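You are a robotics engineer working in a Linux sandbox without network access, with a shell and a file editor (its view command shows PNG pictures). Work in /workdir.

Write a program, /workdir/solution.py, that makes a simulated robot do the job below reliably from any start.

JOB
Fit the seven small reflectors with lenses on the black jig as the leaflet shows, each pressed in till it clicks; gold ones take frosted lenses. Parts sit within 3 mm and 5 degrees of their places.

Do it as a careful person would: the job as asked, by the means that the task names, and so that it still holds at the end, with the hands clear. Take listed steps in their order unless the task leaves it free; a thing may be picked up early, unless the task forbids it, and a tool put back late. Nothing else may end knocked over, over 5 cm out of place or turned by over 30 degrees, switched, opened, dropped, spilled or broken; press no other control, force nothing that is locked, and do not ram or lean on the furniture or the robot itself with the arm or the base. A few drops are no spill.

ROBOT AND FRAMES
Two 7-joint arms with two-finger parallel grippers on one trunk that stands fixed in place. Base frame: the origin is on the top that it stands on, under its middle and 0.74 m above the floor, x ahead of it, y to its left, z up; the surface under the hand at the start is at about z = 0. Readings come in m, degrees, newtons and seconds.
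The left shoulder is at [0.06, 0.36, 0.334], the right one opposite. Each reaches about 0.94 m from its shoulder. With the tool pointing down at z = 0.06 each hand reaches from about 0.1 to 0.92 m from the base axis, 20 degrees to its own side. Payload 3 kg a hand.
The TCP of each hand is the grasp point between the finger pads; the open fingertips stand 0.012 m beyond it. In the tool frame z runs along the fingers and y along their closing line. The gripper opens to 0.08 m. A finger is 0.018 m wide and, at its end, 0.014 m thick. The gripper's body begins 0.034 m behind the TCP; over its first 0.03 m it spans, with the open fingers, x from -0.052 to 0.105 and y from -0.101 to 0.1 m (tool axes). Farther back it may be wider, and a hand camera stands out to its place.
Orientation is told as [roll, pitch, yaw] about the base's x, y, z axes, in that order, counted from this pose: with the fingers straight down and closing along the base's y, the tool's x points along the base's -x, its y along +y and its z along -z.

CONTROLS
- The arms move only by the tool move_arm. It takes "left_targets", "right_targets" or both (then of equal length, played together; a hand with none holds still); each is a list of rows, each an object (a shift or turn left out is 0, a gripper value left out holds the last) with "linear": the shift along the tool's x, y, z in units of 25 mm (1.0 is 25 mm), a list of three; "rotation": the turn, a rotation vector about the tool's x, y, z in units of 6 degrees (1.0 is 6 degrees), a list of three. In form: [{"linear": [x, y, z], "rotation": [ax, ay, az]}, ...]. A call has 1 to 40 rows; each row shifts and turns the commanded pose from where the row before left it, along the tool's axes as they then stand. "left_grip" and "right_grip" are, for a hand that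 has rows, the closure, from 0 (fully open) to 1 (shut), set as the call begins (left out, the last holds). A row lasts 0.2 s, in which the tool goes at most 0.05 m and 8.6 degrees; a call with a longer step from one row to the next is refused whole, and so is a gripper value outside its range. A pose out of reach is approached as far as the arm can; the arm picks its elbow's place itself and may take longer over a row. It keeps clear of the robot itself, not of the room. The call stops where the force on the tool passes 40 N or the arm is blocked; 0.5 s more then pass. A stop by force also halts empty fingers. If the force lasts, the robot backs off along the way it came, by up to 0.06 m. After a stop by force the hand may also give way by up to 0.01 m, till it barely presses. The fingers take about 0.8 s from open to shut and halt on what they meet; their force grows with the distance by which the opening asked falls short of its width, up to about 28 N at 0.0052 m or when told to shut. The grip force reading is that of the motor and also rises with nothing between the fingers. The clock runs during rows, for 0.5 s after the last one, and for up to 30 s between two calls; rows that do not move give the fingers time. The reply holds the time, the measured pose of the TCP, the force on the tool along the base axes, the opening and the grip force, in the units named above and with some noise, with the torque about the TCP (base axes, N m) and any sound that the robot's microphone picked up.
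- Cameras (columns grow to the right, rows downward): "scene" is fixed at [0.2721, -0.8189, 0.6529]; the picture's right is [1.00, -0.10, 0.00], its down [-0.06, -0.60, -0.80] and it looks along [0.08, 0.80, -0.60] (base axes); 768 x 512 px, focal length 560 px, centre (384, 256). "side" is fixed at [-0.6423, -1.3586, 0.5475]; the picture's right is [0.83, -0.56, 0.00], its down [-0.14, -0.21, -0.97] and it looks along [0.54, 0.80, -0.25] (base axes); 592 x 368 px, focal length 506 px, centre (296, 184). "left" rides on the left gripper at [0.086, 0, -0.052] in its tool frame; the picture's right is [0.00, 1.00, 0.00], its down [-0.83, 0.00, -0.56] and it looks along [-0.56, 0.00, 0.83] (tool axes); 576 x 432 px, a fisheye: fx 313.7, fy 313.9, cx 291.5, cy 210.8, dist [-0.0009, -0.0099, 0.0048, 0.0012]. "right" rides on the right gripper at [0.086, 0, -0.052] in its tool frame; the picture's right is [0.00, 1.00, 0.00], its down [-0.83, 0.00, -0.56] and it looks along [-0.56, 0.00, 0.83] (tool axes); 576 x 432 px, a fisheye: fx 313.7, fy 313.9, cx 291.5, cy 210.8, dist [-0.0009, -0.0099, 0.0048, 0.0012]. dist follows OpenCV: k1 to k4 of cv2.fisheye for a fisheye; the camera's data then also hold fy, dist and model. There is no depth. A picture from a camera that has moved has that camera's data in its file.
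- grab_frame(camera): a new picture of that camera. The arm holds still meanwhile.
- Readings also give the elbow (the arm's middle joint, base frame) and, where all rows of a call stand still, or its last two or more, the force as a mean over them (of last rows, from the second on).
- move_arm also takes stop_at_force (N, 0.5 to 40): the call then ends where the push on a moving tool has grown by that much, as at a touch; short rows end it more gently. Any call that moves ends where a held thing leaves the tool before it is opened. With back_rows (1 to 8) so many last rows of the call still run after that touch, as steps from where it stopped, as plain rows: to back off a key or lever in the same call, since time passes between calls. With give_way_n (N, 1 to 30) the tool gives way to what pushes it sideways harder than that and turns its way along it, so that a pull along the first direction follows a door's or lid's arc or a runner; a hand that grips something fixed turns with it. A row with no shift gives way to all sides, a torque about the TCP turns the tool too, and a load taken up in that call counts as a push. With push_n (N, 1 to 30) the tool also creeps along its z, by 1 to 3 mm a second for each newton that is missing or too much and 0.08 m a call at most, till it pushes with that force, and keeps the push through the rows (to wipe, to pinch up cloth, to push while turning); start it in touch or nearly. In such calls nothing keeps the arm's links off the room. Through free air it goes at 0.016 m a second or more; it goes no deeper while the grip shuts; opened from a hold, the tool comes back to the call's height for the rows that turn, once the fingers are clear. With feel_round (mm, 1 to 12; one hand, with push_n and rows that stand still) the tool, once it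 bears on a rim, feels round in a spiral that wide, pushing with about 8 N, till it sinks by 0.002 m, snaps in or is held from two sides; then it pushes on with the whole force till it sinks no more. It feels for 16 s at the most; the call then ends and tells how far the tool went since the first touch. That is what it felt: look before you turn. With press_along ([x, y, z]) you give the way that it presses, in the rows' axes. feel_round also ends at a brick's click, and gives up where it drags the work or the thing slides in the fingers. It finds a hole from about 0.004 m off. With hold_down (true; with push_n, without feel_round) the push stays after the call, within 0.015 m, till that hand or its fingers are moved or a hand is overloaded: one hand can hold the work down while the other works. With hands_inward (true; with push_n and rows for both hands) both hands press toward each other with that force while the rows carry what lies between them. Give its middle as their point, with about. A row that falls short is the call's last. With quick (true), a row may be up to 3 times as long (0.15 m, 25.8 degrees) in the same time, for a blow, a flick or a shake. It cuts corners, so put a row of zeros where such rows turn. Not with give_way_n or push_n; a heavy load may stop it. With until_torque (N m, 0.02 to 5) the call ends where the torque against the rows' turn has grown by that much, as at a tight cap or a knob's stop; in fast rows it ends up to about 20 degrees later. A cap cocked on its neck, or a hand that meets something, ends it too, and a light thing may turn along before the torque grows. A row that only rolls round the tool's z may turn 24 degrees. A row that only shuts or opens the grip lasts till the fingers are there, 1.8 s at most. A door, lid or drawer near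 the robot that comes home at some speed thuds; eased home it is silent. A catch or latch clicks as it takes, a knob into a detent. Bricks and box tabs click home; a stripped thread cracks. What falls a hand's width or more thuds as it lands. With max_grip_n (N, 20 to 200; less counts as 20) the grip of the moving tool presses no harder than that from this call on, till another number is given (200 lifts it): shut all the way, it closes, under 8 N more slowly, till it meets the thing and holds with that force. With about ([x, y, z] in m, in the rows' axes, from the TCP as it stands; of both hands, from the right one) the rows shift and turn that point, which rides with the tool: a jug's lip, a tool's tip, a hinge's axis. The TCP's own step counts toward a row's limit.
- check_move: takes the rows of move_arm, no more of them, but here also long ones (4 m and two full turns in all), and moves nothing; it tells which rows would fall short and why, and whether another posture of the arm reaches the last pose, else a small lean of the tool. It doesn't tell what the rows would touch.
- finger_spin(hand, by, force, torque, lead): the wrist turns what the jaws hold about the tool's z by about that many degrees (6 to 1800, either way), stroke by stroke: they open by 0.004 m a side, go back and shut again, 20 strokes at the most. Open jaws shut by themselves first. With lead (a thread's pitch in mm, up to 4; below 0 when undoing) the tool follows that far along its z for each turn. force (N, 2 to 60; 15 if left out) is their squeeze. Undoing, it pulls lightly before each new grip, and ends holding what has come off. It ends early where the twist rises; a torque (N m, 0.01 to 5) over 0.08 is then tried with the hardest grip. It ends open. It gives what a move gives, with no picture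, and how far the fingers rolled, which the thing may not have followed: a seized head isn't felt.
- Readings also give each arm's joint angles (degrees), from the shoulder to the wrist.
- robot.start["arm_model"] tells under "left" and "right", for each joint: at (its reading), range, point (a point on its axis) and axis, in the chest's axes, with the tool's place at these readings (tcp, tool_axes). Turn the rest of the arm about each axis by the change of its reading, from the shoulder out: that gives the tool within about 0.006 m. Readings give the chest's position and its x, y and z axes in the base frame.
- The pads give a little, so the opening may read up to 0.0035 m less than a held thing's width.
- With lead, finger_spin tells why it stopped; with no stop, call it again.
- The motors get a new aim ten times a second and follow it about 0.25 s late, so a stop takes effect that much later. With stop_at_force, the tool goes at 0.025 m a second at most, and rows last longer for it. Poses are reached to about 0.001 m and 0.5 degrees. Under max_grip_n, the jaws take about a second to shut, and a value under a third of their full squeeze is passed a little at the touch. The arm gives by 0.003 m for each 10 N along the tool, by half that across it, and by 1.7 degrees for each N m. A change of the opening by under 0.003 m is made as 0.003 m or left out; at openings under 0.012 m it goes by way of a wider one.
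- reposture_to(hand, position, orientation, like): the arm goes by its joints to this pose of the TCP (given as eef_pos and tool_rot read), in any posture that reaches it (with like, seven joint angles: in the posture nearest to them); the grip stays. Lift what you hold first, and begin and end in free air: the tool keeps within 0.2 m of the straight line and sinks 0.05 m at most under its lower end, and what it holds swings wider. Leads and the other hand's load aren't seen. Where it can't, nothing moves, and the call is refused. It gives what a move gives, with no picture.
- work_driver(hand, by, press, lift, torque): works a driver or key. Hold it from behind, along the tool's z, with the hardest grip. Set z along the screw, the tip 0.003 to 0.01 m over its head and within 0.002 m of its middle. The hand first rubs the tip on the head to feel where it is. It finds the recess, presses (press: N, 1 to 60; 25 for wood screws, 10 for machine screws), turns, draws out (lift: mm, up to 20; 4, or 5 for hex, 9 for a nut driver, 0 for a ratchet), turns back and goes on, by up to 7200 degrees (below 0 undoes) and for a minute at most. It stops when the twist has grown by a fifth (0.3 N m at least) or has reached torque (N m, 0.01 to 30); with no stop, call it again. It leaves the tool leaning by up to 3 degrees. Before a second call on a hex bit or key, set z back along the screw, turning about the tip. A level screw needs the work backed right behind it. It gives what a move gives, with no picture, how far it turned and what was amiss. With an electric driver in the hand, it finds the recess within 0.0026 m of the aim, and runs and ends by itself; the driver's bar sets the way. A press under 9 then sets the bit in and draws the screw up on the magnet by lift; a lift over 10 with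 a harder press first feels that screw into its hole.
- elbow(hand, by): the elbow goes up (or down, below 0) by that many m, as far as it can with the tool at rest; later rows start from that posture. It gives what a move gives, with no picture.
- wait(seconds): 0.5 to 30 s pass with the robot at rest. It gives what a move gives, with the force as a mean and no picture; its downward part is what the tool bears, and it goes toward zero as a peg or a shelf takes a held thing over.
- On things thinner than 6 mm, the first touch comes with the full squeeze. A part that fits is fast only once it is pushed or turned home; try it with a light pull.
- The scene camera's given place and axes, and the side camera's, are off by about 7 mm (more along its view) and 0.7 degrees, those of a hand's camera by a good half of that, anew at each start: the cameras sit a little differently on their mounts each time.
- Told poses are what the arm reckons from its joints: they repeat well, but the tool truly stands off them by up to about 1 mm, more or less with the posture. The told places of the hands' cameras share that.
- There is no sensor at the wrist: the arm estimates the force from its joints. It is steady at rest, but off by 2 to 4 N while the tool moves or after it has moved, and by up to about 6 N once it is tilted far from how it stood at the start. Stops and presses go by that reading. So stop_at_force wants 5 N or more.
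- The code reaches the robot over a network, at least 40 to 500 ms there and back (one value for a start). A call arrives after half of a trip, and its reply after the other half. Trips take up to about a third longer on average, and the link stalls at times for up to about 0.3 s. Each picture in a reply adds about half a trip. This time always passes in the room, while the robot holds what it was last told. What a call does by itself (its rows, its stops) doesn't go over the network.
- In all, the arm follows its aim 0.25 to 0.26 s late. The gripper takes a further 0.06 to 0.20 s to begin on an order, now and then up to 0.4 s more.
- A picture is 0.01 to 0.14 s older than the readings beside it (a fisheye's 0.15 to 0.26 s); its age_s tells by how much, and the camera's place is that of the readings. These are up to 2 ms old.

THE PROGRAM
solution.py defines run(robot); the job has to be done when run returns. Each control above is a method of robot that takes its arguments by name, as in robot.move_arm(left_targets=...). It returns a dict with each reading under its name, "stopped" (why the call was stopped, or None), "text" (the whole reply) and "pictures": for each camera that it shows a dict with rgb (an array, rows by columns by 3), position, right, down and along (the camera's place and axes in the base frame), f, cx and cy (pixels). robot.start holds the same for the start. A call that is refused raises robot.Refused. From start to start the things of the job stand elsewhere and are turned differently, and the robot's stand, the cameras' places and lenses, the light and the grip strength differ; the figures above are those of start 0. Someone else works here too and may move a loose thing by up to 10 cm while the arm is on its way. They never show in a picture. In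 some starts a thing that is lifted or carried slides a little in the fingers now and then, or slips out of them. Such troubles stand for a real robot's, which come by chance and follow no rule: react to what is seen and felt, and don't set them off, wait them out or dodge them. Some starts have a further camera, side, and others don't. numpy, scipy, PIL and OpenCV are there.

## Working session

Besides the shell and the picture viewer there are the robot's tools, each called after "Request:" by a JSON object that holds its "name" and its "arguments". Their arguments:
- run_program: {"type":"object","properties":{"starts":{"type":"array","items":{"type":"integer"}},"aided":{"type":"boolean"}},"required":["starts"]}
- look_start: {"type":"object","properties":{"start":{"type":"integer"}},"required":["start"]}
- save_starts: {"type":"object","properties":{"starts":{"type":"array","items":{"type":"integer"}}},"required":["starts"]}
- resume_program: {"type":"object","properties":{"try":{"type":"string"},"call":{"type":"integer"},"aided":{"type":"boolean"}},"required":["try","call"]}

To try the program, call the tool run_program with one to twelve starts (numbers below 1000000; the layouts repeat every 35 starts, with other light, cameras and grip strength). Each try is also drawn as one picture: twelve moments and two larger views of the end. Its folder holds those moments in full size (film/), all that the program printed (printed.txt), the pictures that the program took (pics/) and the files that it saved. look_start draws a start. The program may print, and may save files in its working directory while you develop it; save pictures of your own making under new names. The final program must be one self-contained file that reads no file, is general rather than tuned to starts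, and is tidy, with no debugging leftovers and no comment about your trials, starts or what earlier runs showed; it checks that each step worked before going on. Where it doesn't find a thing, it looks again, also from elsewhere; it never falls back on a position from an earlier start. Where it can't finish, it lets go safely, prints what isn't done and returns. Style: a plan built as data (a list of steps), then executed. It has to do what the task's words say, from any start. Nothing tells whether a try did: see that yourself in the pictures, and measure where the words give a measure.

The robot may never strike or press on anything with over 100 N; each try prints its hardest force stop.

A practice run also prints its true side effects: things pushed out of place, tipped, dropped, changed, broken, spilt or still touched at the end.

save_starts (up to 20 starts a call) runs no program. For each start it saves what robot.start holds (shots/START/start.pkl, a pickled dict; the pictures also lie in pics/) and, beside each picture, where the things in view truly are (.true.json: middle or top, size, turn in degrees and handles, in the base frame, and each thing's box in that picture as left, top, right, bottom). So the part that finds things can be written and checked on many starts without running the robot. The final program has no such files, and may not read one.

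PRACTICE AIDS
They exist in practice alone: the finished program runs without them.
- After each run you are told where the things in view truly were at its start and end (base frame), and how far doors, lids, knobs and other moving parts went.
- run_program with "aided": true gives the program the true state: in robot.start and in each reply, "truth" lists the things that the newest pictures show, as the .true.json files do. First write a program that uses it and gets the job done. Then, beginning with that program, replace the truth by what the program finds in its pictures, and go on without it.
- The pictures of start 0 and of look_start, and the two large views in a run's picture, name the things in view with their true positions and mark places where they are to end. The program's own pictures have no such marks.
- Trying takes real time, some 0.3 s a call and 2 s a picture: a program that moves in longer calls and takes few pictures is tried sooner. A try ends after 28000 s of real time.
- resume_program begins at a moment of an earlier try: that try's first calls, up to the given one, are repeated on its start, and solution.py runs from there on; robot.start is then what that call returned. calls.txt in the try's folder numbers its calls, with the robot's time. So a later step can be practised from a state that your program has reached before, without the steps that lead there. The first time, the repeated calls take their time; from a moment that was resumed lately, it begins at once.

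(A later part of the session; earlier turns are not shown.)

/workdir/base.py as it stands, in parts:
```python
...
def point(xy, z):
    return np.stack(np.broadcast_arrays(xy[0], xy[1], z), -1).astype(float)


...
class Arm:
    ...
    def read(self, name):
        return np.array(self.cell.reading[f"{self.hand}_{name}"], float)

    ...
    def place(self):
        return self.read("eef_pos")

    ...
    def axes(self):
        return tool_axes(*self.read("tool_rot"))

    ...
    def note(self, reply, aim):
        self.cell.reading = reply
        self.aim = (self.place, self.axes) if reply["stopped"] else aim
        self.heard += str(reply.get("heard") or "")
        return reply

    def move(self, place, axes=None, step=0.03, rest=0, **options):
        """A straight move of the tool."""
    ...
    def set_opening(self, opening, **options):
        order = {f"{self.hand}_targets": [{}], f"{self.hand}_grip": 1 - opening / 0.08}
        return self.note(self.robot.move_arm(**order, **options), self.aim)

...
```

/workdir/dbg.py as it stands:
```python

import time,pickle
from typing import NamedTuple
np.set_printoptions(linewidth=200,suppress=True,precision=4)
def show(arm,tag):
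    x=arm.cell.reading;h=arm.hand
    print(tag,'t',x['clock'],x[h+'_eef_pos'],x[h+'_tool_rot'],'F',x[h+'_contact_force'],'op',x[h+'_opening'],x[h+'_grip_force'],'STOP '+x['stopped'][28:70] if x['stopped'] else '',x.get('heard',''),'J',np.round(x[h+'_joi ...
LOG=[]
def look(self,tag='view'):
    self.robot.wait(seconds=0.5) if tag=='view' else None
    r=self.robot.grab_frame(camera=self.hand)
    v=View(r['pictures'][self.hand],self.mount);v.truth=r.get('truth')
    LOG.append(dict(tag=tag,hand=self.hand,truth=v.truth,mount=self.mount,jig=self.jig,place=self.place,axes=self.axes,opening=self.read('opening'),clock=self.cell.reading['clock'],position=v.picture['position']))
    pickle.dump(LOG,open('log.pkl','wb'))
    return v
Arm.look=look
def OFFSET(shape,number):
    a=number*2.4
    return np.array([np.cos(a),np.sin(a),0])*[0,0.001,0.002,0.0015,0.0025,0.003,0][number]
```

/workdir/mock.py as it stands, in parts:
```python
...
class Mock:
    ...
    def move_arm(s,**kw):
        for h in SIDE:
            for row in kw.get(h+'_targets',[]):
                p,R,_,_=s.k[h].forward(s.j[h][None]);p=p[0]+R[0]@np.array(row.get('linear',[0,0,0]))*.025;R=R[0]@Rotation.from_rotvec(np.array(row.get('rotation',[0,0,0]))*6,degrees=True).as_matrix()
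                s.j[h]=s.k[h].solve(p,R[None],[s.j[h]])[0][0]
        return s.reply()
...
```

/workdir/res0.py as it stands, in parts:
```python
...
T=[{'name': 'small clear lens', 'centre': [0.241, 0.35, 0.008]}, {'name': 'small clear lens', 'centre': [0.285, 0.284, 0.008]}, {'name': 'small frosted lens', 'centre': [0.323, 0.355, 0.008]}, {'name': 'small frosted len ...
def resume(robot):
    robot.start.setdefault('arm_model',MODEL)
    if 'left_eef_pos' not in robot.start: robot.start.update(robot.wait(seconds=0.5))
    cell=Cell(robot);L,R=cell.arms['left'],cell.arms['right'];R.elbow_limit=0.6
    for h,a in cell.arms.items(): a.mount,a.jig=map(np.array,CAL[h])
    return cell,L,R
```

```bash
cd /workdir && for f in per.py per2.py ev2.py ev1.py data.py recal.py crops.py common.py mock.py res0.py mont.py; do echo "#### $f"; cat $f | cut -c1-260; done
```

```text
#### per.py
from base import *
import cam,pickle,sys,time
from mont import mont
np.set_printoptions(linewidth=200,suppress=True,precision=3)
ALL=pickle.load(open('all.pkl','rb'))
def getview(e): return View(cam.load(e['file']),e['mount'])
def edge_field(view,sigma,reach,floor):
    down,right=np.gradient(blur(np.log(view.rgb+20),sigma),axis=(0,1))
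    power=(right**2+down**2).mean(2)
    strongest=cv2.dilate(power,np.ones((reach,reach)))
    return np.dstack([(down**2-right**2).mean(2),-2*(right*down).mean(2)])/np.sqrt((power+floor**2)*(strongest+floor**2))[...,None]
A=np.radians(np.arange(0,360,7.5));U=np.c_[np.cos(A),np.sin(A),0*A]
def outline(view,field,circles,poses):
    """scores[pose,circle]"""
    local=np.array([U*r+[0,0,z] for r,z in circles])
    R=Rotation.from_rotvec(np.c_[poses[:,3:],np.zeros(len(poses))]).as_matrix()
    px=view.project(poses[:,None,None,:3]+local@R.transpose(0,2,1)[:,None]).astype(np.float32)
    t=np.roll(px,1,2)-np.roll(px,-1,2);n2=(t**2).sum(-1)+1e-9
    f=cv2.remap(field,px.reshape(len(poses),-1,2),None,cv2.INTER_LINEAR).reshape(px.shape)
    return ((f[...,0]*(t[...,0]**2-t[...,1]**2)+f[...,1]*2*t[...,0]*t[...,1])/n2).mean(2)
def cem(score,start,spread,rounds=7,count=200):
    mean,cov=np.array(start,float),np.diag(np.square(spread))
    for _ in range(rounds):
        poses=RANDOM.multivariate_normal(mean,cov,count)
        elite=poses[np.argsort(-score(poses))[:count//8]]
        mean,cov=elite.mean(0),0.7*np.cov(elite.T)+0.2*cov
    return mean
H={'lens':0.008,'reflector':0.034}
def things(e,name):
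    return [(t['name'].split()[1],np.array(t['centre'])-[0,0,H[name]/2],t['tilt']) for t in e['truth'] if 'small' in t['name'] and name in t['name']]
C={'lens':[(0.027,0.0078),(0.0258,0.0015)],'reflector':[(0.0095,0.0337),(0.0248,0.001)]}
if __name__=='__main__':
    R_,Z_=np.meshgrid(np.arange(0.006,0.030,0.0001),np.arange(0.040,-0.004,-0.0002))
    acc={};cnt={}
    for e in ALL:
        if e['tag']!='hover' or e['run'].endswith('11'): continue
        name='lens' if e['hand']=='left' else 'reflector'
        v=getview(e);F=edge_field(v,0.7,7,0.012)
        for kind,foot,tilt in things(e,name):
            if tilt or foot[2]>0.005 or np.linalg.norm(foot[:2]-e['place'][:2])>0.06: continue
            p=cem(lambda P:outline(v,F,C[name],P).mean(1),np.r_[foot,0,0],[.001,.001,0,0,0],5,100)
            if cnt.get(kind,0)>=14: continue
            rr=R_[::2,::2];zz=Z_[::2,::2]
            s=np.concatenate([outline(v,F,list(zip(r,z)),p[None]) for r,z in zip(rr,zz)])
            acc[kind]=acc.get(kind,0)+s;cnt[kind]=cnt.get(kind,0)+1
    out=[]
    for k in acc:
        a=acc[k]/cnt[k];print(k,cnt[k],a.max())
        im=cv2.resize(cv2.applyColorMap(np.clip(a/0.7*255,0,255).astype(np.uint8),cv2.COLORMAP_JET),None,fx=6,fy=6)
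        for r in list(range(8,12))+list(range(23,30)): cv2.line(im,((r-6)*30+3,0),((r-6)*30+3,700),(255,255,255));cv2.putText(im,str(r),((r-6)*30+3,12),0,.4,(255,255,255))
        for z in range(0,40,2): cv2.line(im,(0,(40-z)*15+3),(720,(40-z)*15+3),(255,255,255));cv2.putText(im,k+str(z),(200,(40-z)*15+3),0,.4,(255,255,255))
        out.append(im)
    cv2.imwrite('v/a.png',mont(out,2))
#### per2.py
from crops import *
def grad_field(view,sigma,reach,floor):
    down,right=np.gradient(blur(np.log(view.rgb[...,1]+20),sigma))
    power=right**2+down**2
    return np.dstack([right,down])/np.sqrt(cv2.dilate(power,np.ones((reach,reach)))+floor**2)[...,None]
def rise(view,field,circles,poses):
    local=np.array([U*r+[0,0,z] for r,z in circles])
    R=Rotation.from_rotvec(np.c_[poses[:,3:],np.zeros(len(poses))]).as_matrix()
    px=view.project(poses[:,None,None,:3]+local@R.transpose(0,2,1)[:,None]).astype(np.float32)
    t=np.roll(px,1,2)-np.roll(px,-1,2);n=np.sqrt((t**2).sum(-1))+1e-9
    f=cv2.remap(field,px.reshape(len(poses),-1,2),None,cv2.INTER_LINEAR).reshape(px.shape)
    return ((f[...,0]*t[...,1]-f[...,1]*t[...,0])/n)
if __name__=='__main__':
    rr,zz=np.meshgrid(np.arange(0.006,0.030,0.0002),np.arange(0.040,-0.004,-0.0004))
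    acc={};cnt={}
    for e in ALL:
        if e['tag'] not in('hover','after') or e['run'].endswith('11'): continue
        name='lens' if e['hand']=='left' else 'reflector'
        t=target(e,name)
        if not t or t[2]: continue
        kind,foot,_=t;kind+=' tray' if foot[2]<0.005 else ' jig'
        if cnt.get(kind,0)>=24: continue
        v=getview(e);F=grad_field(v,0.7,9,0.012)
        s=np.concatenate([rise(v,F,list(zip(r,z)),np.r_[foot,0,0][None]).mean(2) for r,z in zip(rr,zz)])
        acc[kind]=acc.get(kind,0)+s;cnt[kind]=cnt.get(kind,0)+1
    out=[]
    for k in sorted(acc):
        a=acc[k]/cnt[k];print(k,cnt[k],a.max(),a.min())
        im=cv2.resize(cv2.applyColorMap(np.clip(a/0.45*127+128,0,255).astype(np.uint8),cv2.COLORMAP_JET),None,fx=4,fy=4)
        for r in list(range(8,12))+list(range(22,30)): cv2.line(im,((r-6)*20+2,0),((r-6)*20+2,700),(0,0,0));cv2.putText(im,str(r),((r-6)*20+3,12),0,.35,(0,0,0))
        for z in range(0,40,4): cv2.line(im,(0,(40-z)*10+2),(720,(40-z)*10+2),(0,0,0));cv2.putText(im,k+str(z),(150,(40-z)*10+2),0,.4,(0,0,0))
        out.append(im)
    cv2.imwrite('v/a.png',mont(out,3))
#### ev2.py
from per2 import *
M={'lens':np.array([(27.4,7.6,-1),(25.7,7.3,.4),(25.0,2.4,-.6),(23.8,2.2,.4),(27.4,0,-.5)]),
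   'reflector':np.array([(8.7,33.8,1),(10.7,33.8,-.6),(22.3,3,.6),(25.1,2.5,-.6)])}
def sc(v,F,name,P):
    m=M[name];return rise(v,F,m[:,:2]/1000,P).mean(2)@m[:,2]/abs(m[:,2]).sum()
if __name__=='__main__':
  res={}
  for e in ALL:
    if e['tag'] not in('hover','low','after','up','over') or e['run'].endswith('11'): continue
    name='lens' if e['hand']=='left' else 'reflector'
    t=target(e,name)
    if not t: continue
    kind,foot,tilt=t
    if tilt: kind+=' tilted'
    elif e['tag']=='hover' and foot[2]>0.005: kind+=' jig'
    v=getview(e);F1=grad_field(v,1.4,11,0.008);F=grad_field(v,0.7,9,0.012)
    st=np.r_[foot+RANDOM.normal(0,0.001,3)*[1,1,0],0,0]
    for mode,sp in (('xy',[.002,.002,0,0,0]),('xyz',[.002,.002,.002,0,0]),('5',[.002,.002,.002,.08,.08])):
        if tilt and mode!='5': continue
        sp=np.array(sp)
        p=cem(lambda P:sc(v,F1,name,P),st,sp,3,200)
        p=cem(lambda P:sc(v,F,name,P),p,sp/2,7,200)
        res.setdefault((kind,e['tag'],mode),[]).append(np.r_[(p[:3]-foot)*1000,np.degrees(np.hypot(*p[3:]))-tilt,sc(v,F,name,p[None]),sc(v,F1,name,p[None])])
  for k in sorted(res):
    r=np.array(res[k]);h=np.hypot(r[:,0],r[:,1])
    print(*k,len(r),'xy %.2f max %.2f | z %.2f±%.2f max %.1f | tilt %.1f max %.1f | %.2f min %.2f'%(np.sqrt((h**2).mean()),h.max(),r[:,2].mean(),r[:,2].std(),abs(r[:,2]).max(),abs(r[:,3]).mean(),abs(r[:,3]).max(),r[:,4].mean(),r[:,4].min()))
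#### ev1.py
from per import *
C={'lens':[(0.0273,0.0075),(0.0253,0.0018),(0.0273,0.0)],'reflector':[(0.0094,0.0337),(0.0248,0.0012)]}
res={}
for e in ALL:
    if e['tag'] not in('hover','low','after','over') or e['run'].endswith('11'): continue
    name='lens' if e['hand']=='left' else 'reflector'
    th=things(e,name)
    if not th: continue
    aim=e['place']+e['axes'][:,2]*((0.0175 if name=='lens' else 0.044)-e['place'][2])/e['axes'][2,2] if e['tag']=='hover' else e['place']
    kind,foot,tilt=min(th,key=lambda t:np.linalg.norm(t[1][:2]-aim[:2]))
    if np.linalg.norm(foot[:2]-aim[:2])>0.03: continue
    v=getview(e);F1=edge_field(v,1.5,3,0.008);F=edge_field(v,0.7,7,0.012)
    true=np.round((e['jig'][:2]-[0.005,0])/0.01)*0.01+[0.005,0];off=np.r_[e['jig'][:2]-true,0]
    st=np.r_[foot+RANDOM.normal(0,0.001,3)*[1,1,0],0,0]
    for mode,sp in (('xy',[.002,.002,0,0,0]),('xyz',[.002,.002,.002,0,0]),('5',[.002,.002,.002,.08,.08])):
        sp=np.array(sp)
        p=cem(lambda P:outline(v,F1,C[name],P).mean(1),st,sp,3,200)
        p=cem(lambda P:outline(v,F,C[name],P).mean(1),p,sp/2,7,200)
        res.setdefault((e['tag'],kind,mode),[]).append(np.r_[(p[:3]-foot-off)*1000,np.degrees(np.hypot(*p[3:]))-tilt,outline(v,F,C[name],p[None]).mean(),outline(v,F1,C[name],p[None]).mean()])
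for k in sorted(res):
    r=np.array(res[k]);h=np.hypot(r[:,0],r[:,1])
    print(k,len(r),'xy rms %.2f max %.2f | z %.2f±%.2f max %.1f | tilt %.1f max %.1f | score %.2f min %.2f coarse %.2f min %.2f'%(np.sqrt((h**2).mean()),h.max(),r[:,2].mean(),r[:,2].std(),abs(r[:,2]).max(),abs(r[:,3]).mean(),abs(r[:,3]).max(),r[:,4].mean(),r[:
#### data.py
import pickle,glob,json,cam,numpy as np
def entries(run):
    log=pickle.load(open(run+'/log.pkl','rb'))
    files={h:sorted(glob.glob(f'{run}/pics/*_{h}.json'),key=lambda f:int(f.split('/')[-1].split('_')[0])) for h in ('left','right')}
    files={h:[f for f in fs if not f.split('/')[-1].startswith('000_')] for h,fs in files.items()}
    final={}
    for e in log: final[e['hand']]=(e['mount'],e['jig'])
    for e in log:
        fs=files[e['hand']]
        for k,f in enumerate(fs):
            if np.allclose(json.load(open(f))['position'],e['position']):
                e['file']=f[:-5];del fs[:k+1];break
        else: continue
        e['run']=run
        if e['hand'] in final: e['mount'],e['jig']=final[e['hand']]
        yield e
if __name__=='__main__':
    import collections
    for r in sorted(glob.glob('runs/019*')+glob.glob('runs/020*')):
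        E=list(entries(r));print(r,len(E),len(pickle.load(open(r+'/log.pkl','rb'))),collections.Counter(e['tag'] for e in E),{e['hand']:np.round(e['jig'],4) for e in E})
#### recal.py
from base import *
import data,cam,glob,pickle,sys
np.set_printoptions(linewidth=200,suppress=True,precision=4)
ALL=[]
for r in sorted(glob.glob('runs/019*')+glob.glob('runs/020*')):
    E=list(data.entries(r))
    for h in ('right','left'):
        V=[e for e in E if e['hand']==h][:5]
        vs=[View(cam.load(e['file'])) for e in V]
        j0=V[0]['jig'].copy()
        res=[match_jig(vs[0],j0[:2],(0.08,0.13),[z],np.radians([-3,0,3])) for z in (0.002,0.012,0.022)]
        sc,jig=max(res,key=lambda x:x[0]);jig[2]=JIG_TOP
        S=[(v,trace_rings(v,jig)) for v in vs[1:]]
        m,j,e=fit_mount(S,jig);S.append((vs[0],trace_rings(vs[0].correct(m),j)));m,j,e=fit_mount(S,j)
        print(r,h,round(sc,3),m*1000,j,round(e,3),np.bincount(np.concatenate([p[:,0] for _,p in S]).astype(int)))
        for x in E:
            if x['hand']==h: x['mount'],x['jig']=m,j
    ALL+=E
pickle.dump(ALL,open('all.pkl','wb'))
#### crops.py
from per import *
def target(e,name):
    th=things(e,name)
    if not th: return None
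    aim=e['place']+e['axes'][:,2]*((0.0175 if name=='lens' else 0.044)-e['place'][2])/e['axes'][2,2] if e['tag']=='hover' else e['place']
    kind,foot,tilt=min(th,key=lambda t:np.linalg.norm(t[1][:2]-aim[:2]))
    if np.linalg.norm(foot[:2]-aim[:2])>0.03: return None
    true=np.round((e['jig'][:2]-[0.005,0])/0.01)*0.01+[0.005,0]
    return kind,foot+np.r_[e['jig'][:2]-true,0],tilt
def crop(e,v,foot,circles=(),half=80,sc=2,gain=1.6):
    c=v.project(foot+[0,0,0.012]).round().astype(int)
    im=cv2.copyMakeBorder(cv2.imread(e['file']+'.png'),200,200,200,200,0)[c[1]+200-half:c[1]+200+half,c[0]+200-half:c[0]+200+half]
    im=cv2.resize((255*np.clip(im/255*gain,0,1)**0.8).astype(np.uint8),None,fx=sc,fy=sc,interpolation=cv2.INTER_CUBIC)
    for pts in circles:
        for p in (v.project(pts)-c+half+.5)*sc-.5: cv2.circle(im,tuple((p*16).round().astype(int)),12,(0,255,0),-1,cv2.LINE_AA,4)
    return im
if __name__=='__main__':
    ims=[]
    for tag in sys.argv[2:]:
        E=[e for e in ALL if e['tag']==tag and e['hand']=='right' and not e['run'].endswith('11')]
        E=[(e,t) for e in E if (t:=target(e,'reflector')) and t[2]==0]
        for k in np.linspace(0,len(E)-1,int(sys.argv[1])).astype(int):
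            e,(kind,foot,tilt)=E[k];v=getview(e)
            ims.append(crop(e,v,foot,[foot+U[::4]*r+[0,0,z] for r,z in C['reflector']],half=75))
    cv2.imwrite('v/a.png',mont(ims,5))
#### common.py

def poses(pitches, yaws):
    py=np.array([(p,y) for p in pitches for y in yaws],float)
    return py,np.array([tool_axes(0,*a) for a in py])

def park(a):
    a.travel([point(a.jig,0.15)+[0.05,0,0]],poses([10,20],[-30,0,30])[1],slack=0.01)
    a.travel([np.array([0.42,0.32*a.side,0.52])],poses([0,15],[-60,-30,0,30,60])[1],slack=0.02);show(a,'park')

def begin(robot):
    cell=Cell(robot);L,R=cell.arms['left'],cell.arms['right'];R.elbow_limit=0.6
    for a in (L,R):
        a.move(point(a.place,0.36));a.move(np.array([0.58,0.34*a.side,0.38]),tool_axes(0,0,0));a.swing(UPRIGHT);a.swing(PARKED);show(a,'parked')
    sc,j0=match_jig(View(robot.grab_frame(camera='scene')['pictures']['scene']),(0.34,0.06),(0.1,0.2),[0.002,0.012,0.022],np.radians([-3,0,3]))
    L.jig=R.jig=j0;L.elbow_limit=max(0.38,j0[1]+0.4)
    for a in (R,L):
        t=time.time()
        a.travel([np.array([0.42,j0[1]+0.25*a.side,0.30])],poses([25],[-15,0,15])[1],slack=0.02);show(a,'survey')
        robot.wait(seconds=0.5)
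        v=a.look()
        sc,j=match_jig(v,j0[:2],0.04,[0.002,0.012,0.022],np.radians([-3,0,3]));print('jig',sc,j,time.time()-t)
        j[2]=JIG_TOP
        S=[]
        for d,p,y in (((0.03,0,0.13),20,0),((0,0,0.12),0,-75),((0,0,0.12),0,75),((0.02,0,0.06),0,0)):
            a.travel([point(j,0)+d],poses([p],[y-10,y,y+10])[1],slack=0.01)
            robot.wait(seconds=0.5)
            u=a.look();pts=trace_rings(u,j);S.append((u,pts));print(len(pts))
        a.mount,a.jig,e=fit_mount(S,j);print('mount',a.mount,a.jig,e)
        S.append((v,trace_rings(v.correct(a.mount),a.jig)))
        a.mount,a.jig,e=fit_mount(S,a.jig);print('mount',len(S[-1][1]),a.mount,a.jig,e,time.time()-t)
        if a is R: park(a)
    pickle.dump({h:(a.mount,a.jig) for h,a in cell.arms.items()},open('cal.pkl','wb'))
    return cell,L,R
#### mock.py
from base import *
import pickle,json,time,sys
np.set_printoptions(linewidth=200,suppress=True,precision=3)
LAY=pickle.load(open('layouts.pkl','rb'))
class Mock:
    class Refused(Exception): pass
    def __init__(s,n):
        s.start=pickle.load(open(f'shots/{n}/start.pkl','rb'));s.n=0
        s.k={h:Kinematics(s.start['arm_model'][h],np.array(s.start['chest position'])) for h in SIDE}
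        s.j={h:np.array(s.start[h+'_joint angles'],float) for h in SIDE}
    def reply(s):
        r={'stopped':None,'left_opening':0.08,'right_opening':0.08}
        for h in SIDE:
            p,R,_,_=s.k[h].forward(s.j[h][None]);r[h+'_eef_pos']=p[0];r[h+'_tool_rot']=Rotation.from_matrix(R[0]@DOWN).as_euler('xyz',degrees=True);r[h+'_joint angles']=s.j[h]
        return r
    def reposture_to(s,hand,position,orientation,like):
        s.n+=1;s.j[hand]=s.k[hand].solve(np.array(position),tool_axes(*orientation)[None],[like])[0][0];return s.reply()
    def move_arm(s,**kw):
        for h in SIDE:
            for row in kw.get(h+'_targets',[]):
                p,R,_,_=s.k[h].forward(s.j[h][None]);p=p[0]+R[0]@np.array(row.get('linear',[0,0,0]))*.025;R=R[0]@Rotation.from_rotvec(np.array(row.get('rotation',[0,0,0]))*6,degrees=True).as_matrix()
                s.j[h]=s.k[h].solve(p,R[None],[s.j[h]])[0][0]
        return s.reply()
def poses(pitches, yaws):
    py=np.array([(p,y) for p in pitches for y in yaws],float)
    return py,np.array([tool_axes(0,*a) for a in py])
if __name__=='__main__':
  for n in map(int,sys.argv[1:]):
    r=Mock(n);c=Cell(r);jig=LAY[n]['jig'];T=LAY[n]['things'];t0=time.time();log=[]
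    for a in c.arms.values(): a.jig=jig;a.swing(PARKED)
    for h,key,zh,zg in (('left','lens',0.055,0.0175),('right','refl',0.10,0.044)):
        a=c.arms[h];P=[t for t in T if key in t['name'] and 'small' in t['name']]
        a.elbow_limit=0.6 if h=='right' else max(0.38,np.mean([t['centre'][1] for t in P])+0.1)
        def tr(tag,*x,**k):
            n0=r.n
            try: i=a.travel(*x,**k);log.append(f'{r.n-n0}');return i
            except Trouble as e: log.append(f'[FAIL {tag} {e}]')
        tr('survey',[np.array([0.42,0.30*a.side,0.30])],poses([25],[-15,0,15])[1],slack=0.02)
        for d,p,y in (((0.03,0,0.13),20,0),((0,0,0.12),0,-75),((0,0,0.12),0,75),((0.02,0,0.06),0,0)):
            tr('cal',[point(jig,0)+d],poses([p],[y-10,y,y+10])[1],slack=0.01)
        a.move(point(a.place,zh));log.append('|')
        P.sort(key=lambda t:'frosted' not in t['name'] and 'gold' not in t['name'])
        for t,s in zip(P,seat_places(jig)):
            py,ax=poses([0,10,20],np.arange(-180,180,15))
            i=tr('pick',[point(t['centre'],zh),point(t['centre'],zg)],ax,py[:,0]/20)
            if i is None: continue
            log[-1]+=f'({py[i,0]:.0f})'
            tr('place',[point(s,zh),point(s,zg+0.008)],poses([py[i,0]],np.arange(-180,180,90 if h=='left' else 30))[1])
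        a.move(point(a.place,0.15));log.append('park');tr('park',[np.array([0.42,0.32*a.side,0.52])],poses([0,15],[-60,-30,0,30,60])[1],slack=0.02);log.append('\n')
    print(n,round(time.time()-t0),' '.join(log),flush=True)
#### res0.py

MODEL={'left': {'at': [7.86, -4.99, 4.96, 130.17, 0.5, 54.83, 12.39], 'range': [[-164.0, 164.0], [-99.0, 99.0], [-164.0, 164.0], [6.0, 174.0], [-164.0, 164.0], [-33.0, 179.0], [-209.0, 119.0]], 'point': [[0.06, 0.36, 0.0], [0.06, 0.36, 0.0], [0.0328, 0.3638, 0
CAL={'left': [[-0.005458254242128301, -0.000599854068903427, 0.010925700608931286, -0.0047743552094470666, -0.005945883611809319, 0.0018324778846150567], [0.3539789224131853, -0.02013460005252177, 0.011547289770921586, -0.0013351114921466031]], 'right': [[-0.0
T=[{'name': 'small clear lens', 'centre': [0.241, 0.35, 0.008]}, {'name': 'small clear lens', 'centre': [0.285, 0.284, 0.008]}, {'name': 'small frosted lens', 'centre': [0.323, 0.355, 0.008]}, {'name': 'small frosted lens', 'centre': [0.368, 0.289, 0.008]}, {'
def resume(robot):
    robot.start.setdefault('arm_model',MODEL)
    if 'left_eef_pos' not in robot.start: robot.start.update(robot.wait(seconds=0.5))
    cell=Cell(robot);L,R=cell.arms['left'],cell.arms['right'];R.elbow_limit=0.6
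    for h,a in cell.arms.items(): a.mount,a.jig=map(np.array,CAL[h])
    return cell,L,R
#### mont.py
import cv2,numpy as np,sys
def mont(ims,cols,sc=1.0):
    ims=[cv2.resize(i,None,fx=sc,fy=sc,interpolation=cv2.INTER_AREA if sc<1 else cv2.INTER_CUBIC) for i in ims]
    h=max(i.shape[0] for i in ims);w=max(i.shape[1] for i in ims)
    rows=(len(ims)+cols-1)//cols
    o=np.zeros((rows*h,cols*w,3),np.uint8)
    for k,i in enumerate(ims):
        if i.ndim==2:i=cv2.cvtColor(i,cv2.COLOR_GRAY2BGR)
        o[k//cols*h:k//cols*h+i.shape[0],k%cols*w:k%cols*w+i.shape[1]]=i
    return o
```

```bash
cd /workdir && ls runs/019_start0 runs/020_start11; ls runs/019_start0/pics | head; ls shots/3 shots/3/pics; ls v | head -50; du -sh runs shots v; nproc; free -g
```

```text
runs/019_start0:
calls.txt
film.png
log.pkl
printed.txt
solution.py

runs/020_start11:
calls.txt
film.png
log.pkl
printed.txt
solution.py
shots/3:
pics
start.pkl

shots/3/pics:
000_left.json
000_left.png
000_left.true.json
000_right.json
000_right.png
000_right.true.json
000_scene.json
000_scene.png
000_scene.true.json
000_side.json
000_side.png
000_side.true.json
a.png
b.png
c.png
m0.png
m1.png
m2.png
38M	runs
165M	shots
17M	v
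2
               total        used        free      shared  buff/cache   available
Mem:               3           0           3           0           0           3
Swap:              0           0           0ls: cannot access 'runs/019_start0/pics': No such file or directory
```

```bash
cd /workdir && grep -n "" runs/019_start0/calls.txt | sed -n '225,262p' | cut -c1-200; tail -c 900 res0.py; grep -n "gold" runs/019_start0/printed.txt | head -5; cat cam.py
```

```text
225:225 280.8 s move_arm
226:226 281.8 s move_arm
227:227 282.8 s move_arm
228:228 283.9 s move_arm
229:229 284.9 s move_arm
230:230 285.0 s grab_frame
231:231 285.9 s move_arm
232:232 287.3 s move_arm
233:233 288.7 s move_arm
234:234 289.5 s move_arm
235:235 289.6 s grab_frame
236:236 292.6 s reposture_to
237:237 293.4 s move_arm
238:238 293.6 s grab_frame
239:239 295.3 s move_arm
240:240 297.3 s move_arm
241:241 298.8 s move_arm
242:242 298.9 s grab_frame
243:243 299.8 s move_arm
244:244 301.2 s move_arm
245:245 301.3 s grab_frame
246:246 303.9 s reposture_to
247:247 304.0 s grab_frame
248:248 305.3 s move_arm
249:249 305.4 s grab_frame
250:250 306.2 s move_arm
251:251 308.9 s move_arm
252:252 309.9 s move_arm
253:253 310.9 s move_arm
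254:254 311.9 s move_arm
255:255 312.9 s move_arm
256:256 314.0 s move_arm
257:257 314.1 s grab_frame
258:258 315.0 s move_arm
259:259 316.2 s move_arm
260:260 317.4 s move_arm
261:261 318.3 s move_arm
262:262 318.4 s grab_frame
, 'centre': [0.389, -0.269, 0.021]}, {'name': 'small silver reflector', 'centre': [0.258, -0.318, 0.021]}, {'name': 'small gold reflector', 'centre': [0.309, -0.257, 0.021]}, {'name': 'small gold reflector', 'centre': [0.339, -0.331, 0.021]}, {'name': 'small gold reflector', 'centre': [0.286, -0.389, 0.021]}, {'name': 'small silver reflector', 'centre': [0.42, -0.342, 0.021]}, {'name': 'small silver reflector', 'centre': [0.368, -0.402, 0.021]}, {'name': 'lens fitting leaflet', 'centre': [0.612, -0.092, 0.133]}, {'name': 'dark green tray', 'centre': [0.286, 0.284, 0.006]}]
def resume(robot):
    robot.start.setdefault('arm_model',MODEL)
    if 'left_eef_pos' not in robot.start: robot.start.update(robot.wait(seconds=0.5))
    cell=Cell(robot);L,R=cell.arms['left'],cell.arms['right'];R.elbow_limit=0.6
    for h,a in cell.arms.items(): a.mount,a.jig=map(np.array,CAL[h])
    return cell,L,R
57:measure False gold [ 0.309 -0.257  0.004] [0. 0. 0.] 0
62:measure True gold [0.355 0.06  0.03 ] [0.1    1.1    0.8545] 0
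70:measure False gold [0.354 0.06  0.014] [-1.0335  0.3769 -1.4   ] 0
71:measure False gold [ 0.339 -0.331  0.004] [0. 0. 0.] 0
76:measure True gold [ 0.355 -0.02   0.03 ] [-0.2     0.1     0.4923] 0
import numpy as np, cv2, json
from scipy.spatial.transform import Rotation as Rot
def load(path):
    d=json.load(open(path+'.json')); d['rgb']=cv2.imread(path+'.png')[:,:,::-1].copy(); return d
def axes(d):
    M=np.array([d['right'],d['down'],d['along']],float).T
    u,_,vt=np.linalg.svd(M); return u@vt
def project(d,P,corr=None):
    R=axes(d); t=np.array(d['position'],float)
    if corr is not None:
        t=t+R@corr[:3]; R=R@Rot.from_rotvec(corr[3:6]).as_matrix()
    q=(P-t)@R
    if d.get('model')=='fisheye':
        r=np.hypot(q[...,0],q[...,1])+1e-12; th=np.arctan2(r,q[...,2]); k=d['dist']; t2=th*th
        s=th*(1+t2*(k[0]+t2*(k[1]+t2*(k[2]+t2*k[3]))))/r
        return np.stack([d['f']*s*q[...,0]+d['cx'],d['fy']*s*q[...,1]+d['cy']],-1)
    return np.stack([d['f']*q[...,0]/q[...,2]+d['cx'],d['f']*q[...,1]/q[...,2]+d['cy']],-1)
def rect(d,c,half,z,res,corr=None):
    g=np.arange(-half,half+1e-9,res)
    X,Y=np.meshgrid(c[0]-g,c[1]-g,indexing='ij')
    uv=project(d,np.stack([X,Y,np.full_like(X,z)],-1),corr).astype(np.float32)
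    return cv2.remap(d['rgb'],uv[...,0],uv[...,1],cv2.INTER_CUBIC)
```

```bash
cd /workdir && cat > test4.py <<'EOF'

def run(robot):
    cell,L,R=resume(robot)
    show(R,'begin')
    def tru(tag):
        r=robot.grab_frame(camera='right')
        print(tag,[(t['name'],t['centre'],t['tilt']) for t in r['truth'] if abs(t['centre'][0]-0.355)<0.02 and abs(t['centre'][1]+0.02)<0.02 and 'small' in t['name']])
    tru('start')
    p=R.place.copy()
    for off in ((0.003,0.002),):
        R.move(np.r_[p[:2]+off,0.066],step=0.01);tru('low')
        R.move(np.r_[p[:2]+off,0.045],step=0.002,stop_at_force=7);show(R,'touch');tru('touch')
        r=robot.move_arm(right_targets=[{}],push_n=28,feel_round=5,press_along=(R.axes.T@[0,0,-1]).tolist())
        R.note(r,(R.place,R.axes));show(R,'felt');print(r['text']);tru('felt')
        r=robot.wait(seconds=0.5);R.note(r,(R.place,R.axes));show(R,'wait')
    R.set_opening(0.08);R.move(R.place+[0,0,0.05]);tru('end')
EOF
cat base.py dbg.py parts0.py job.py res0.py test4.py > solution.py
```

```text
(no output)
```

Request:
{"name": "resume_program", "arguments": {"try": "019_start0", "call": 247, "aided": true}}

```text
start 0: the program ran to its end; ended at 313 s after 11 calls; force stops 1, the hardest at 40 N; side effects: none; picture: runs/021_start0/film.png
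truly, at the start (base frame, m): small clear lens middle [0.241, 0.35, 0.008], turned -86.0 degrees; small clear lens middle [0.285, 0.284, 0.008], turned -86.0 degrees; small frosted lens middle [0.323, 0.355, 0.008], turned -86.0 degrees; small frosted lens middle [0.368, 0.289, 0.008], turned -86.0 degrees; small frosted lens middle [0.331, 0.219, 0.008], turned -86.0 degrees; small clear lens middle [0.204, 0.28, 0.008], turned -86.0 degrees; small clear lens middle [0.249, 0.212, 0.008], turned -86.0 degrees; small silver reflector middle [0.389, -0.269, 0.021], turned -99.0 degrees; small silver reflector middle [0.258, -0.318, 0.021], turned -99.0 degrees; small gold reflector middle [0.309, -0.257, 0.021], turned -99.0 degrees; small gold reflector middle [0.339, -0.331, 0.021], turned -99.0 degrees; small gold reflector middle [0.286, -0.389, 0.021], turned -99.0 degrees; small silver reflector middle [0.42, -0.342, 0.021], turned -99.0 degrees; small silver reflector middle [0.368, -0.402, 0.021], turned -99.0 degrees; lens fitting leaflet middle [0.612, -0.092, 0.133], turned -88.0 degrees; dark green tray middle [0.286, 0.284, 0.006], turned -86.0 degrees
truly, at the end (base frame, m): small clear lens middle [0.285, 0.019, 0.016], turned 18.0 degrees; small clear lens middle [0.285, -0.06, 0.016], turned -71.0 degrees; small frosted lens middle [0.354, 0.06, 0.016], turned 154.0 degrees; small frosted lens middle [0.356, -0.02, 0.016], turned -173.0 degrees; small frosted lens middle [0.355, -0.101, 0.016], turned -117.0 degrees; small clear lens middle [0.425, 0.021, 0.016], turned 33.0 degrees; small clear lens middle [0.425, -0.06, 0.016], turned -27.0 degrees; small silver reflector middle [0.389, -0.269, 0.021], turned -99.0 degrees; small silver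 reflector middle [0.258, -0.318, 0.021], turned -99.0 degrees; small gold reflector middle [0.354, 0.06, 0.031], turned -129.0 degrees; small gold reflector middle [0.356, -0.02, 0.032], turned -71.0 degrees; small gold reflector middle [0.286, -0.389, 0.021], turned -99.0 degrees; small silver reflector middle [0.42, -0.342, 0.021], turned -99.0 degrees; small silver reflector middle [0.368, -0.402, 0.021], turned -99.0 degrees; lens fitting leaflet middle [0.612, -0.092, 0.133], turned -88.0 degrees; dark green tray middle [0.286, 0.284, 0.006], turned -86.0 degrees
begin t 304.0 [0.3547, -0.02, 0.1003] [-0.3, 30.1, -0.4] F [2.2, 0.8, 0.3] op 0.0192 28.0   J [ 59  20 -16 130  30  59  21]
start [('small frosted lens', [0.354, -0.02, 0.016], 0), ('small gold reflector', [0.354, -0.02, 0.076], 0)]
low [('small frosted lens', [0.354, -0.02, 0.016], 0), ('small gold reflector', [0.357, -0.018, 0.041], 0)]
touch t 307.5 [0.3581, -0.018, 0.0617] [-0.1, 30.0, -0.2] F [-1.4, 0.4, 0.9] op 0.0192 28.8 STOP ): the force on the tool changed by as muc  J [ 58  25 -15 128  33  55  18]
touch [('small frosted lens', [0.355, -0.019, 0.016], 0), ('small gold reflector', [0.358, -0.018, 0.037], 0)]
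felt t 309.6 [0.3568, -0.0186, 0.0598] [-0.1, 30.0, -0.2] F [-0.6, -0.9, -0.3] op 0.0194 28.0 STOP ): the force on the tool passed its limit   J [ 58  26 -14 128  33  55  18]
clock: 309.6
left_eef_pos: [0.42, 0.3197, 0.5202]
left_tool_rot: [0.0, 15.1, 0.0]
left_contact_force: [-0.3, 0.8, 0.3]
left_mean force: [-0.37, 0.74, 0.38]
left_wrist_torque: [-0.07, -0.02, 0.09]
left_opening: 0.0798
left_grip_force: 0.2
left_joint angles: [117.1, 40.9, -134.9, 111.6, 22.1, 112.7, -22.8]
left_elbow: [0.038, 0.1891, 0.6109]
right_eef_pos: [0.3568, -0.0186, 0.0598]
right_tool_rot: [-0.1, 30.0, -0.2]
right_contact_force: [-0.6, -0.9, -0.3]
right_mean force: [-3.06, -3.07, 6.43]
right_wrist_torque: [0.13, -0.02, 0.06]
right_opening: 0.0194
right_grip_force: 28.0
right_joint angles: [57.7, 25.5, -14.5, 128.4, 32.7, 54.9, 17.8]
right_elbow: [0.1891, -0.195, 0.585]
right joints allow a turn about the tool's z of: [110.0, -290.0]
the right tool went since the first touch: [-0.0007, 0.0004, -0.0002]
chest position: [-0.0, -0.0001, 0.3342]
chest axes: [[1.0, 0.0, 0.0], [0.0, 1.0, 0.0], [0.0, 0.0, 1.0]]
stops so far: 1, the hardest at 40 N
stopped in row 1 (right hand): the force on the tool passed its limit at 40 N (the readings are from after the stop); the commanded pose is now the measured one
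felt [('small frosted lens', [0.355, -0.019, 0.016], 0), ('small gold reflector', [0.357, -0.018, 0.036], 4)]
wait t 310.9 [0.3568, -0.0185, 0.0598] [-0.1, 30.0, -0.2] F [-0.6, -0.8, -0.8] op 0.0194 28.0   J [ 58  26 -14 128  33  55  18]
end [('small frosted lens', [0.356, -0.02, 0.016], 0), ('small gold reflector', [0.356, -0.02, 0.032], 0)]
```

```bash
cd /workdir && cat > test4.py <<'EOF'

def run(robot):
    cell,L,R=resume(robot)
    def tru():
        r=robot.grab_frame(camera='right')
        t={('lens' if 'lens' in t['name'] else 'r'):t for t in r['truth'] if abs(t['centre'][0]-0.355)<0.02 and abs(t['centre'][1]+0.02)<0.02 and 'small' in t['name']}
        l=t.get('lens');return np.round((np.array(t['r']['centre'])-[.355,-.02,.0324])*1000,1),t['r']['tilt'],l and np.round((np.array(l['centre'][:2])-[.355,-.02])*1000)
    p=R.place.copy()
    for off in ((0.003,0.002),(-0.0035,0),(0,0.0035),(0.0025,-0.0025),(0.004,0),(-0.002,-0.003)):
        R.move(np.r_[p[:2]+off,0.066],step=0.005)
        R.move(np.r_[p[:2]+off,0.045],step=0.0015,stop_at_force=6)
        a=R.place.copy();t0=cell.reading['clock'];print(off,'touch',a,tru(),R.read('contact_force'),R.read('wrist_torque'))
        r=robot.move_arm(right_targets=[{}],push_n=8,feel_round=5,press_along=(R.axes.T@[0,0,-1]).tolist())
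        R.note(r,(R.place,R.axes));R.aim=(R.place,R.axes);print('   felt',round(r['clock']-t0,1),(R.place-a)*1000,tru(),R.read('contact_force'),r['stopped'],r.get('heard'),[l for l in r['text'].split('\n') if 'fe' in l.replace('left','')])
        R.move(point(R.place,0.066),step=0.005)
EOF
cat base.py dbg.py parts0.py job.py res0.py test4.py > solution.py
```

```text
(no output)
```

Request:
{"name": "resume_program", "arguments": {"try": "019_start0", "call": 247, "aided": true}}

```text
start 0: the program ran to its end; ended at 400 s after 36 calls; force stops 2, the hardest at 40 N; side effects: nest cone3 is still touched; picture: runs/022_start0/film.png
truly, at the start (base frame, m): small clear lens middle [0.241, 0.35, 0.008], turned -86.0 degrees; small clear lens middle [0.285, 0.284, 0.008], turned -86.0 degrees; small frosted lens middle [0.323, 0.355, 0.008], turned -86.0 degrees; small frosted lens middle [0.368, 0.289, 0.008], turned -86.0 degrees; small frosted lens middle [0.331, 0.219, 0.008], turned -86.0 degrees; small clear lens middle [0.204, 0.28, 0.008], turned -86.0 degrees; small clear lens middle [0.249, 0.212, 0.008], turned -86.0 degrees; small silver reflector middle [0.389, -0.269, 0.021], turned -99.0 degrees; small silver reflector middle [0.258, -0.318, 0.021], turned -99.0 degrees; small gold reflector middle [0.309, -0.257, 0.021], turned -99.0 degrees; small gold reflector middle [0.339, -0.331, 0.021], turned -99.0 degrees; small gold reflector middle [0.286, -0.389, 0.021], turned -99.0 degrees; small silver reflector middle [0.42, -0.342, 0.021], turned -99.0 degrees; small silver reflector middle [0.368, -0.402, 0.021], turned -99.0 degrees; lens fitting leaflet middle [0.612, -0.092, 0.133], turned -88.0 degrees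; dark green tray middle [0.286, 0.284, 0.006], turned -86.0 degrees
truly, at the end (base frame, m): small clear lens middle [0.285, 0.019, 0.016], turned 18.0 degrees; small clear lens middle [0.285, -0.06, 0.016], turned -71.0 degrees; small frosted lens middle [0.354, 0.06, 0.016], turned 154.0 degrees; small frosted lens middle [0.355, -0.019, 0.016], turned 157.0 degrees; small frosted lens middle [0.355, -0.101, 0.016], turned -117.0 degrees; small clear lens middle [0.425, 0.021, 0.016], turned 33.0 degrees; small clear lens middle [0.425, -0.06, 0.016], turned -27.0 degrees; small silver reflector middle [0.389, -0.269, 0.021], turned -99.0 degrees; small silver reflector middle [0.258, -0.318, 0.021], turned -99.0 degrees; small gold reflector middle [0.354, 0.06, 0.031], turned -129.0 degrees; small gold reflector middle [0.342, -0.017, 0.042], turned -67.0 degrees; small gold reflector middle [0.286, -0.389, 0.021], turned -99.0 degrees; small silver reflector middle [0.42, -0.342, 0.021], turned -99.0 degrees; small silver reflector middle [0.368, -0.402, 0.021], turned -99.0 degrees; lens fitting leaflet middle [0.612, -0.092, 0.133], turned -88.0 degrees; dark green tray middle [0.286, 0.284, 0.006], turned -86.0 degrees
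(0.003, 0.002) touch [ 0.3581 -0.0176  0.0616] (array([2. , 3. , 4.6]), 0, array([-1.,  0.])) [0.  1.1 0.8] [ 0.04 -0.08  0.36]
   felt 10.0 [-3.6 -2.1 -4.9] (array([-1. ,  1. ,  0.6]), 2, array([0., 1.])) [0.4 1.  3. ] stopped in row 1 (right hand): it sank and bears again, or is held from two sides; the commanded pose is now the measured one None []
(-0.0035, 0) touch [ 0.3517 -0.02    0.0605] (array([-5. ,  0. ,  4.6]), 2, array([0., 1.])) [-1.4  0.  -1.4] [ 0.14 -0.05  0.09]
   felt 10.6 [ 6.1 -4.  -1.4] (array([-1. , -3. ,  3.6]), 13, array([ 0., -1.])) [-0.1  0.4  1.7] stopped in row 1 (right hand): it sank and bears again, or is held from two sides; the commanded pose is now the measured one None []
(0, 0.0035) touch [ 0.355  -0.0165  0.0608] (array([-4. ,  5. ,  5.6]), 13, array([0., 0.])) [ 1.7 -0.5 -1.5] [0.22 0.14 0.16]
   felt 12.1 [-3.7 -4.2 -1.9] (array([-7. ,  0. ,  3.6]), 11, array([ 0., -1.])) [ 0.9 -0.2  0.8] stopped in row 1 (right hand): the force on the tool passed its limit at 40 N (the readings are from after the stop); the commanded pose is now the measured one None []
(0.0025, -0.0025) touch [ 0.357  -0.0221  0.0574] (array([-1. , -1. ,  2.6]), 10, array([ 0., -1.])) [ 0.2 -1.1 -0.6] [0.1  0.07 0.19]
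   felt 17.4 [ 1.5 -2.2 -1. ] (array([ 1. , -3. ,  0.6]), 5, array([ 0., -2.])) [1.2 3.3 4.1] None None []
(0.004, 0) touch [ 0.3572 -0.0214  0.0571] (array([-2. ,  0. ,  1.6]), 8, array([-1.,  0.])) [-0.7  1.1  1.9] [-0.03 -0.13  0.23]
   felt 1.8 [-0.2  0.2  0. ] (array([-2. ,  0. ,  1.6]), 9, array([-1.,  0.])) [ 0.   2.2 -1.3] stopped in row 1 (right hand): the force on the tool passed its limit at 40 N (the readings are from after the stop); the commanded pose is now the measured one None []
(-0.002, -0.003) touch [ 0.3529 -0.023   0.0595] (array([-7. , -2. ,  4.6]), 10, array([-1.,  0.])) [-0.8  1.1 -0.5] [ 0.02 -0.09  0.27]
   felt 17.4 [-3.1  3.  -1. ] (array([-11. ,   1. ,   4.6]), 12, array([0., 1.])) [ 0.6 -7.5 10.2] None None []
```

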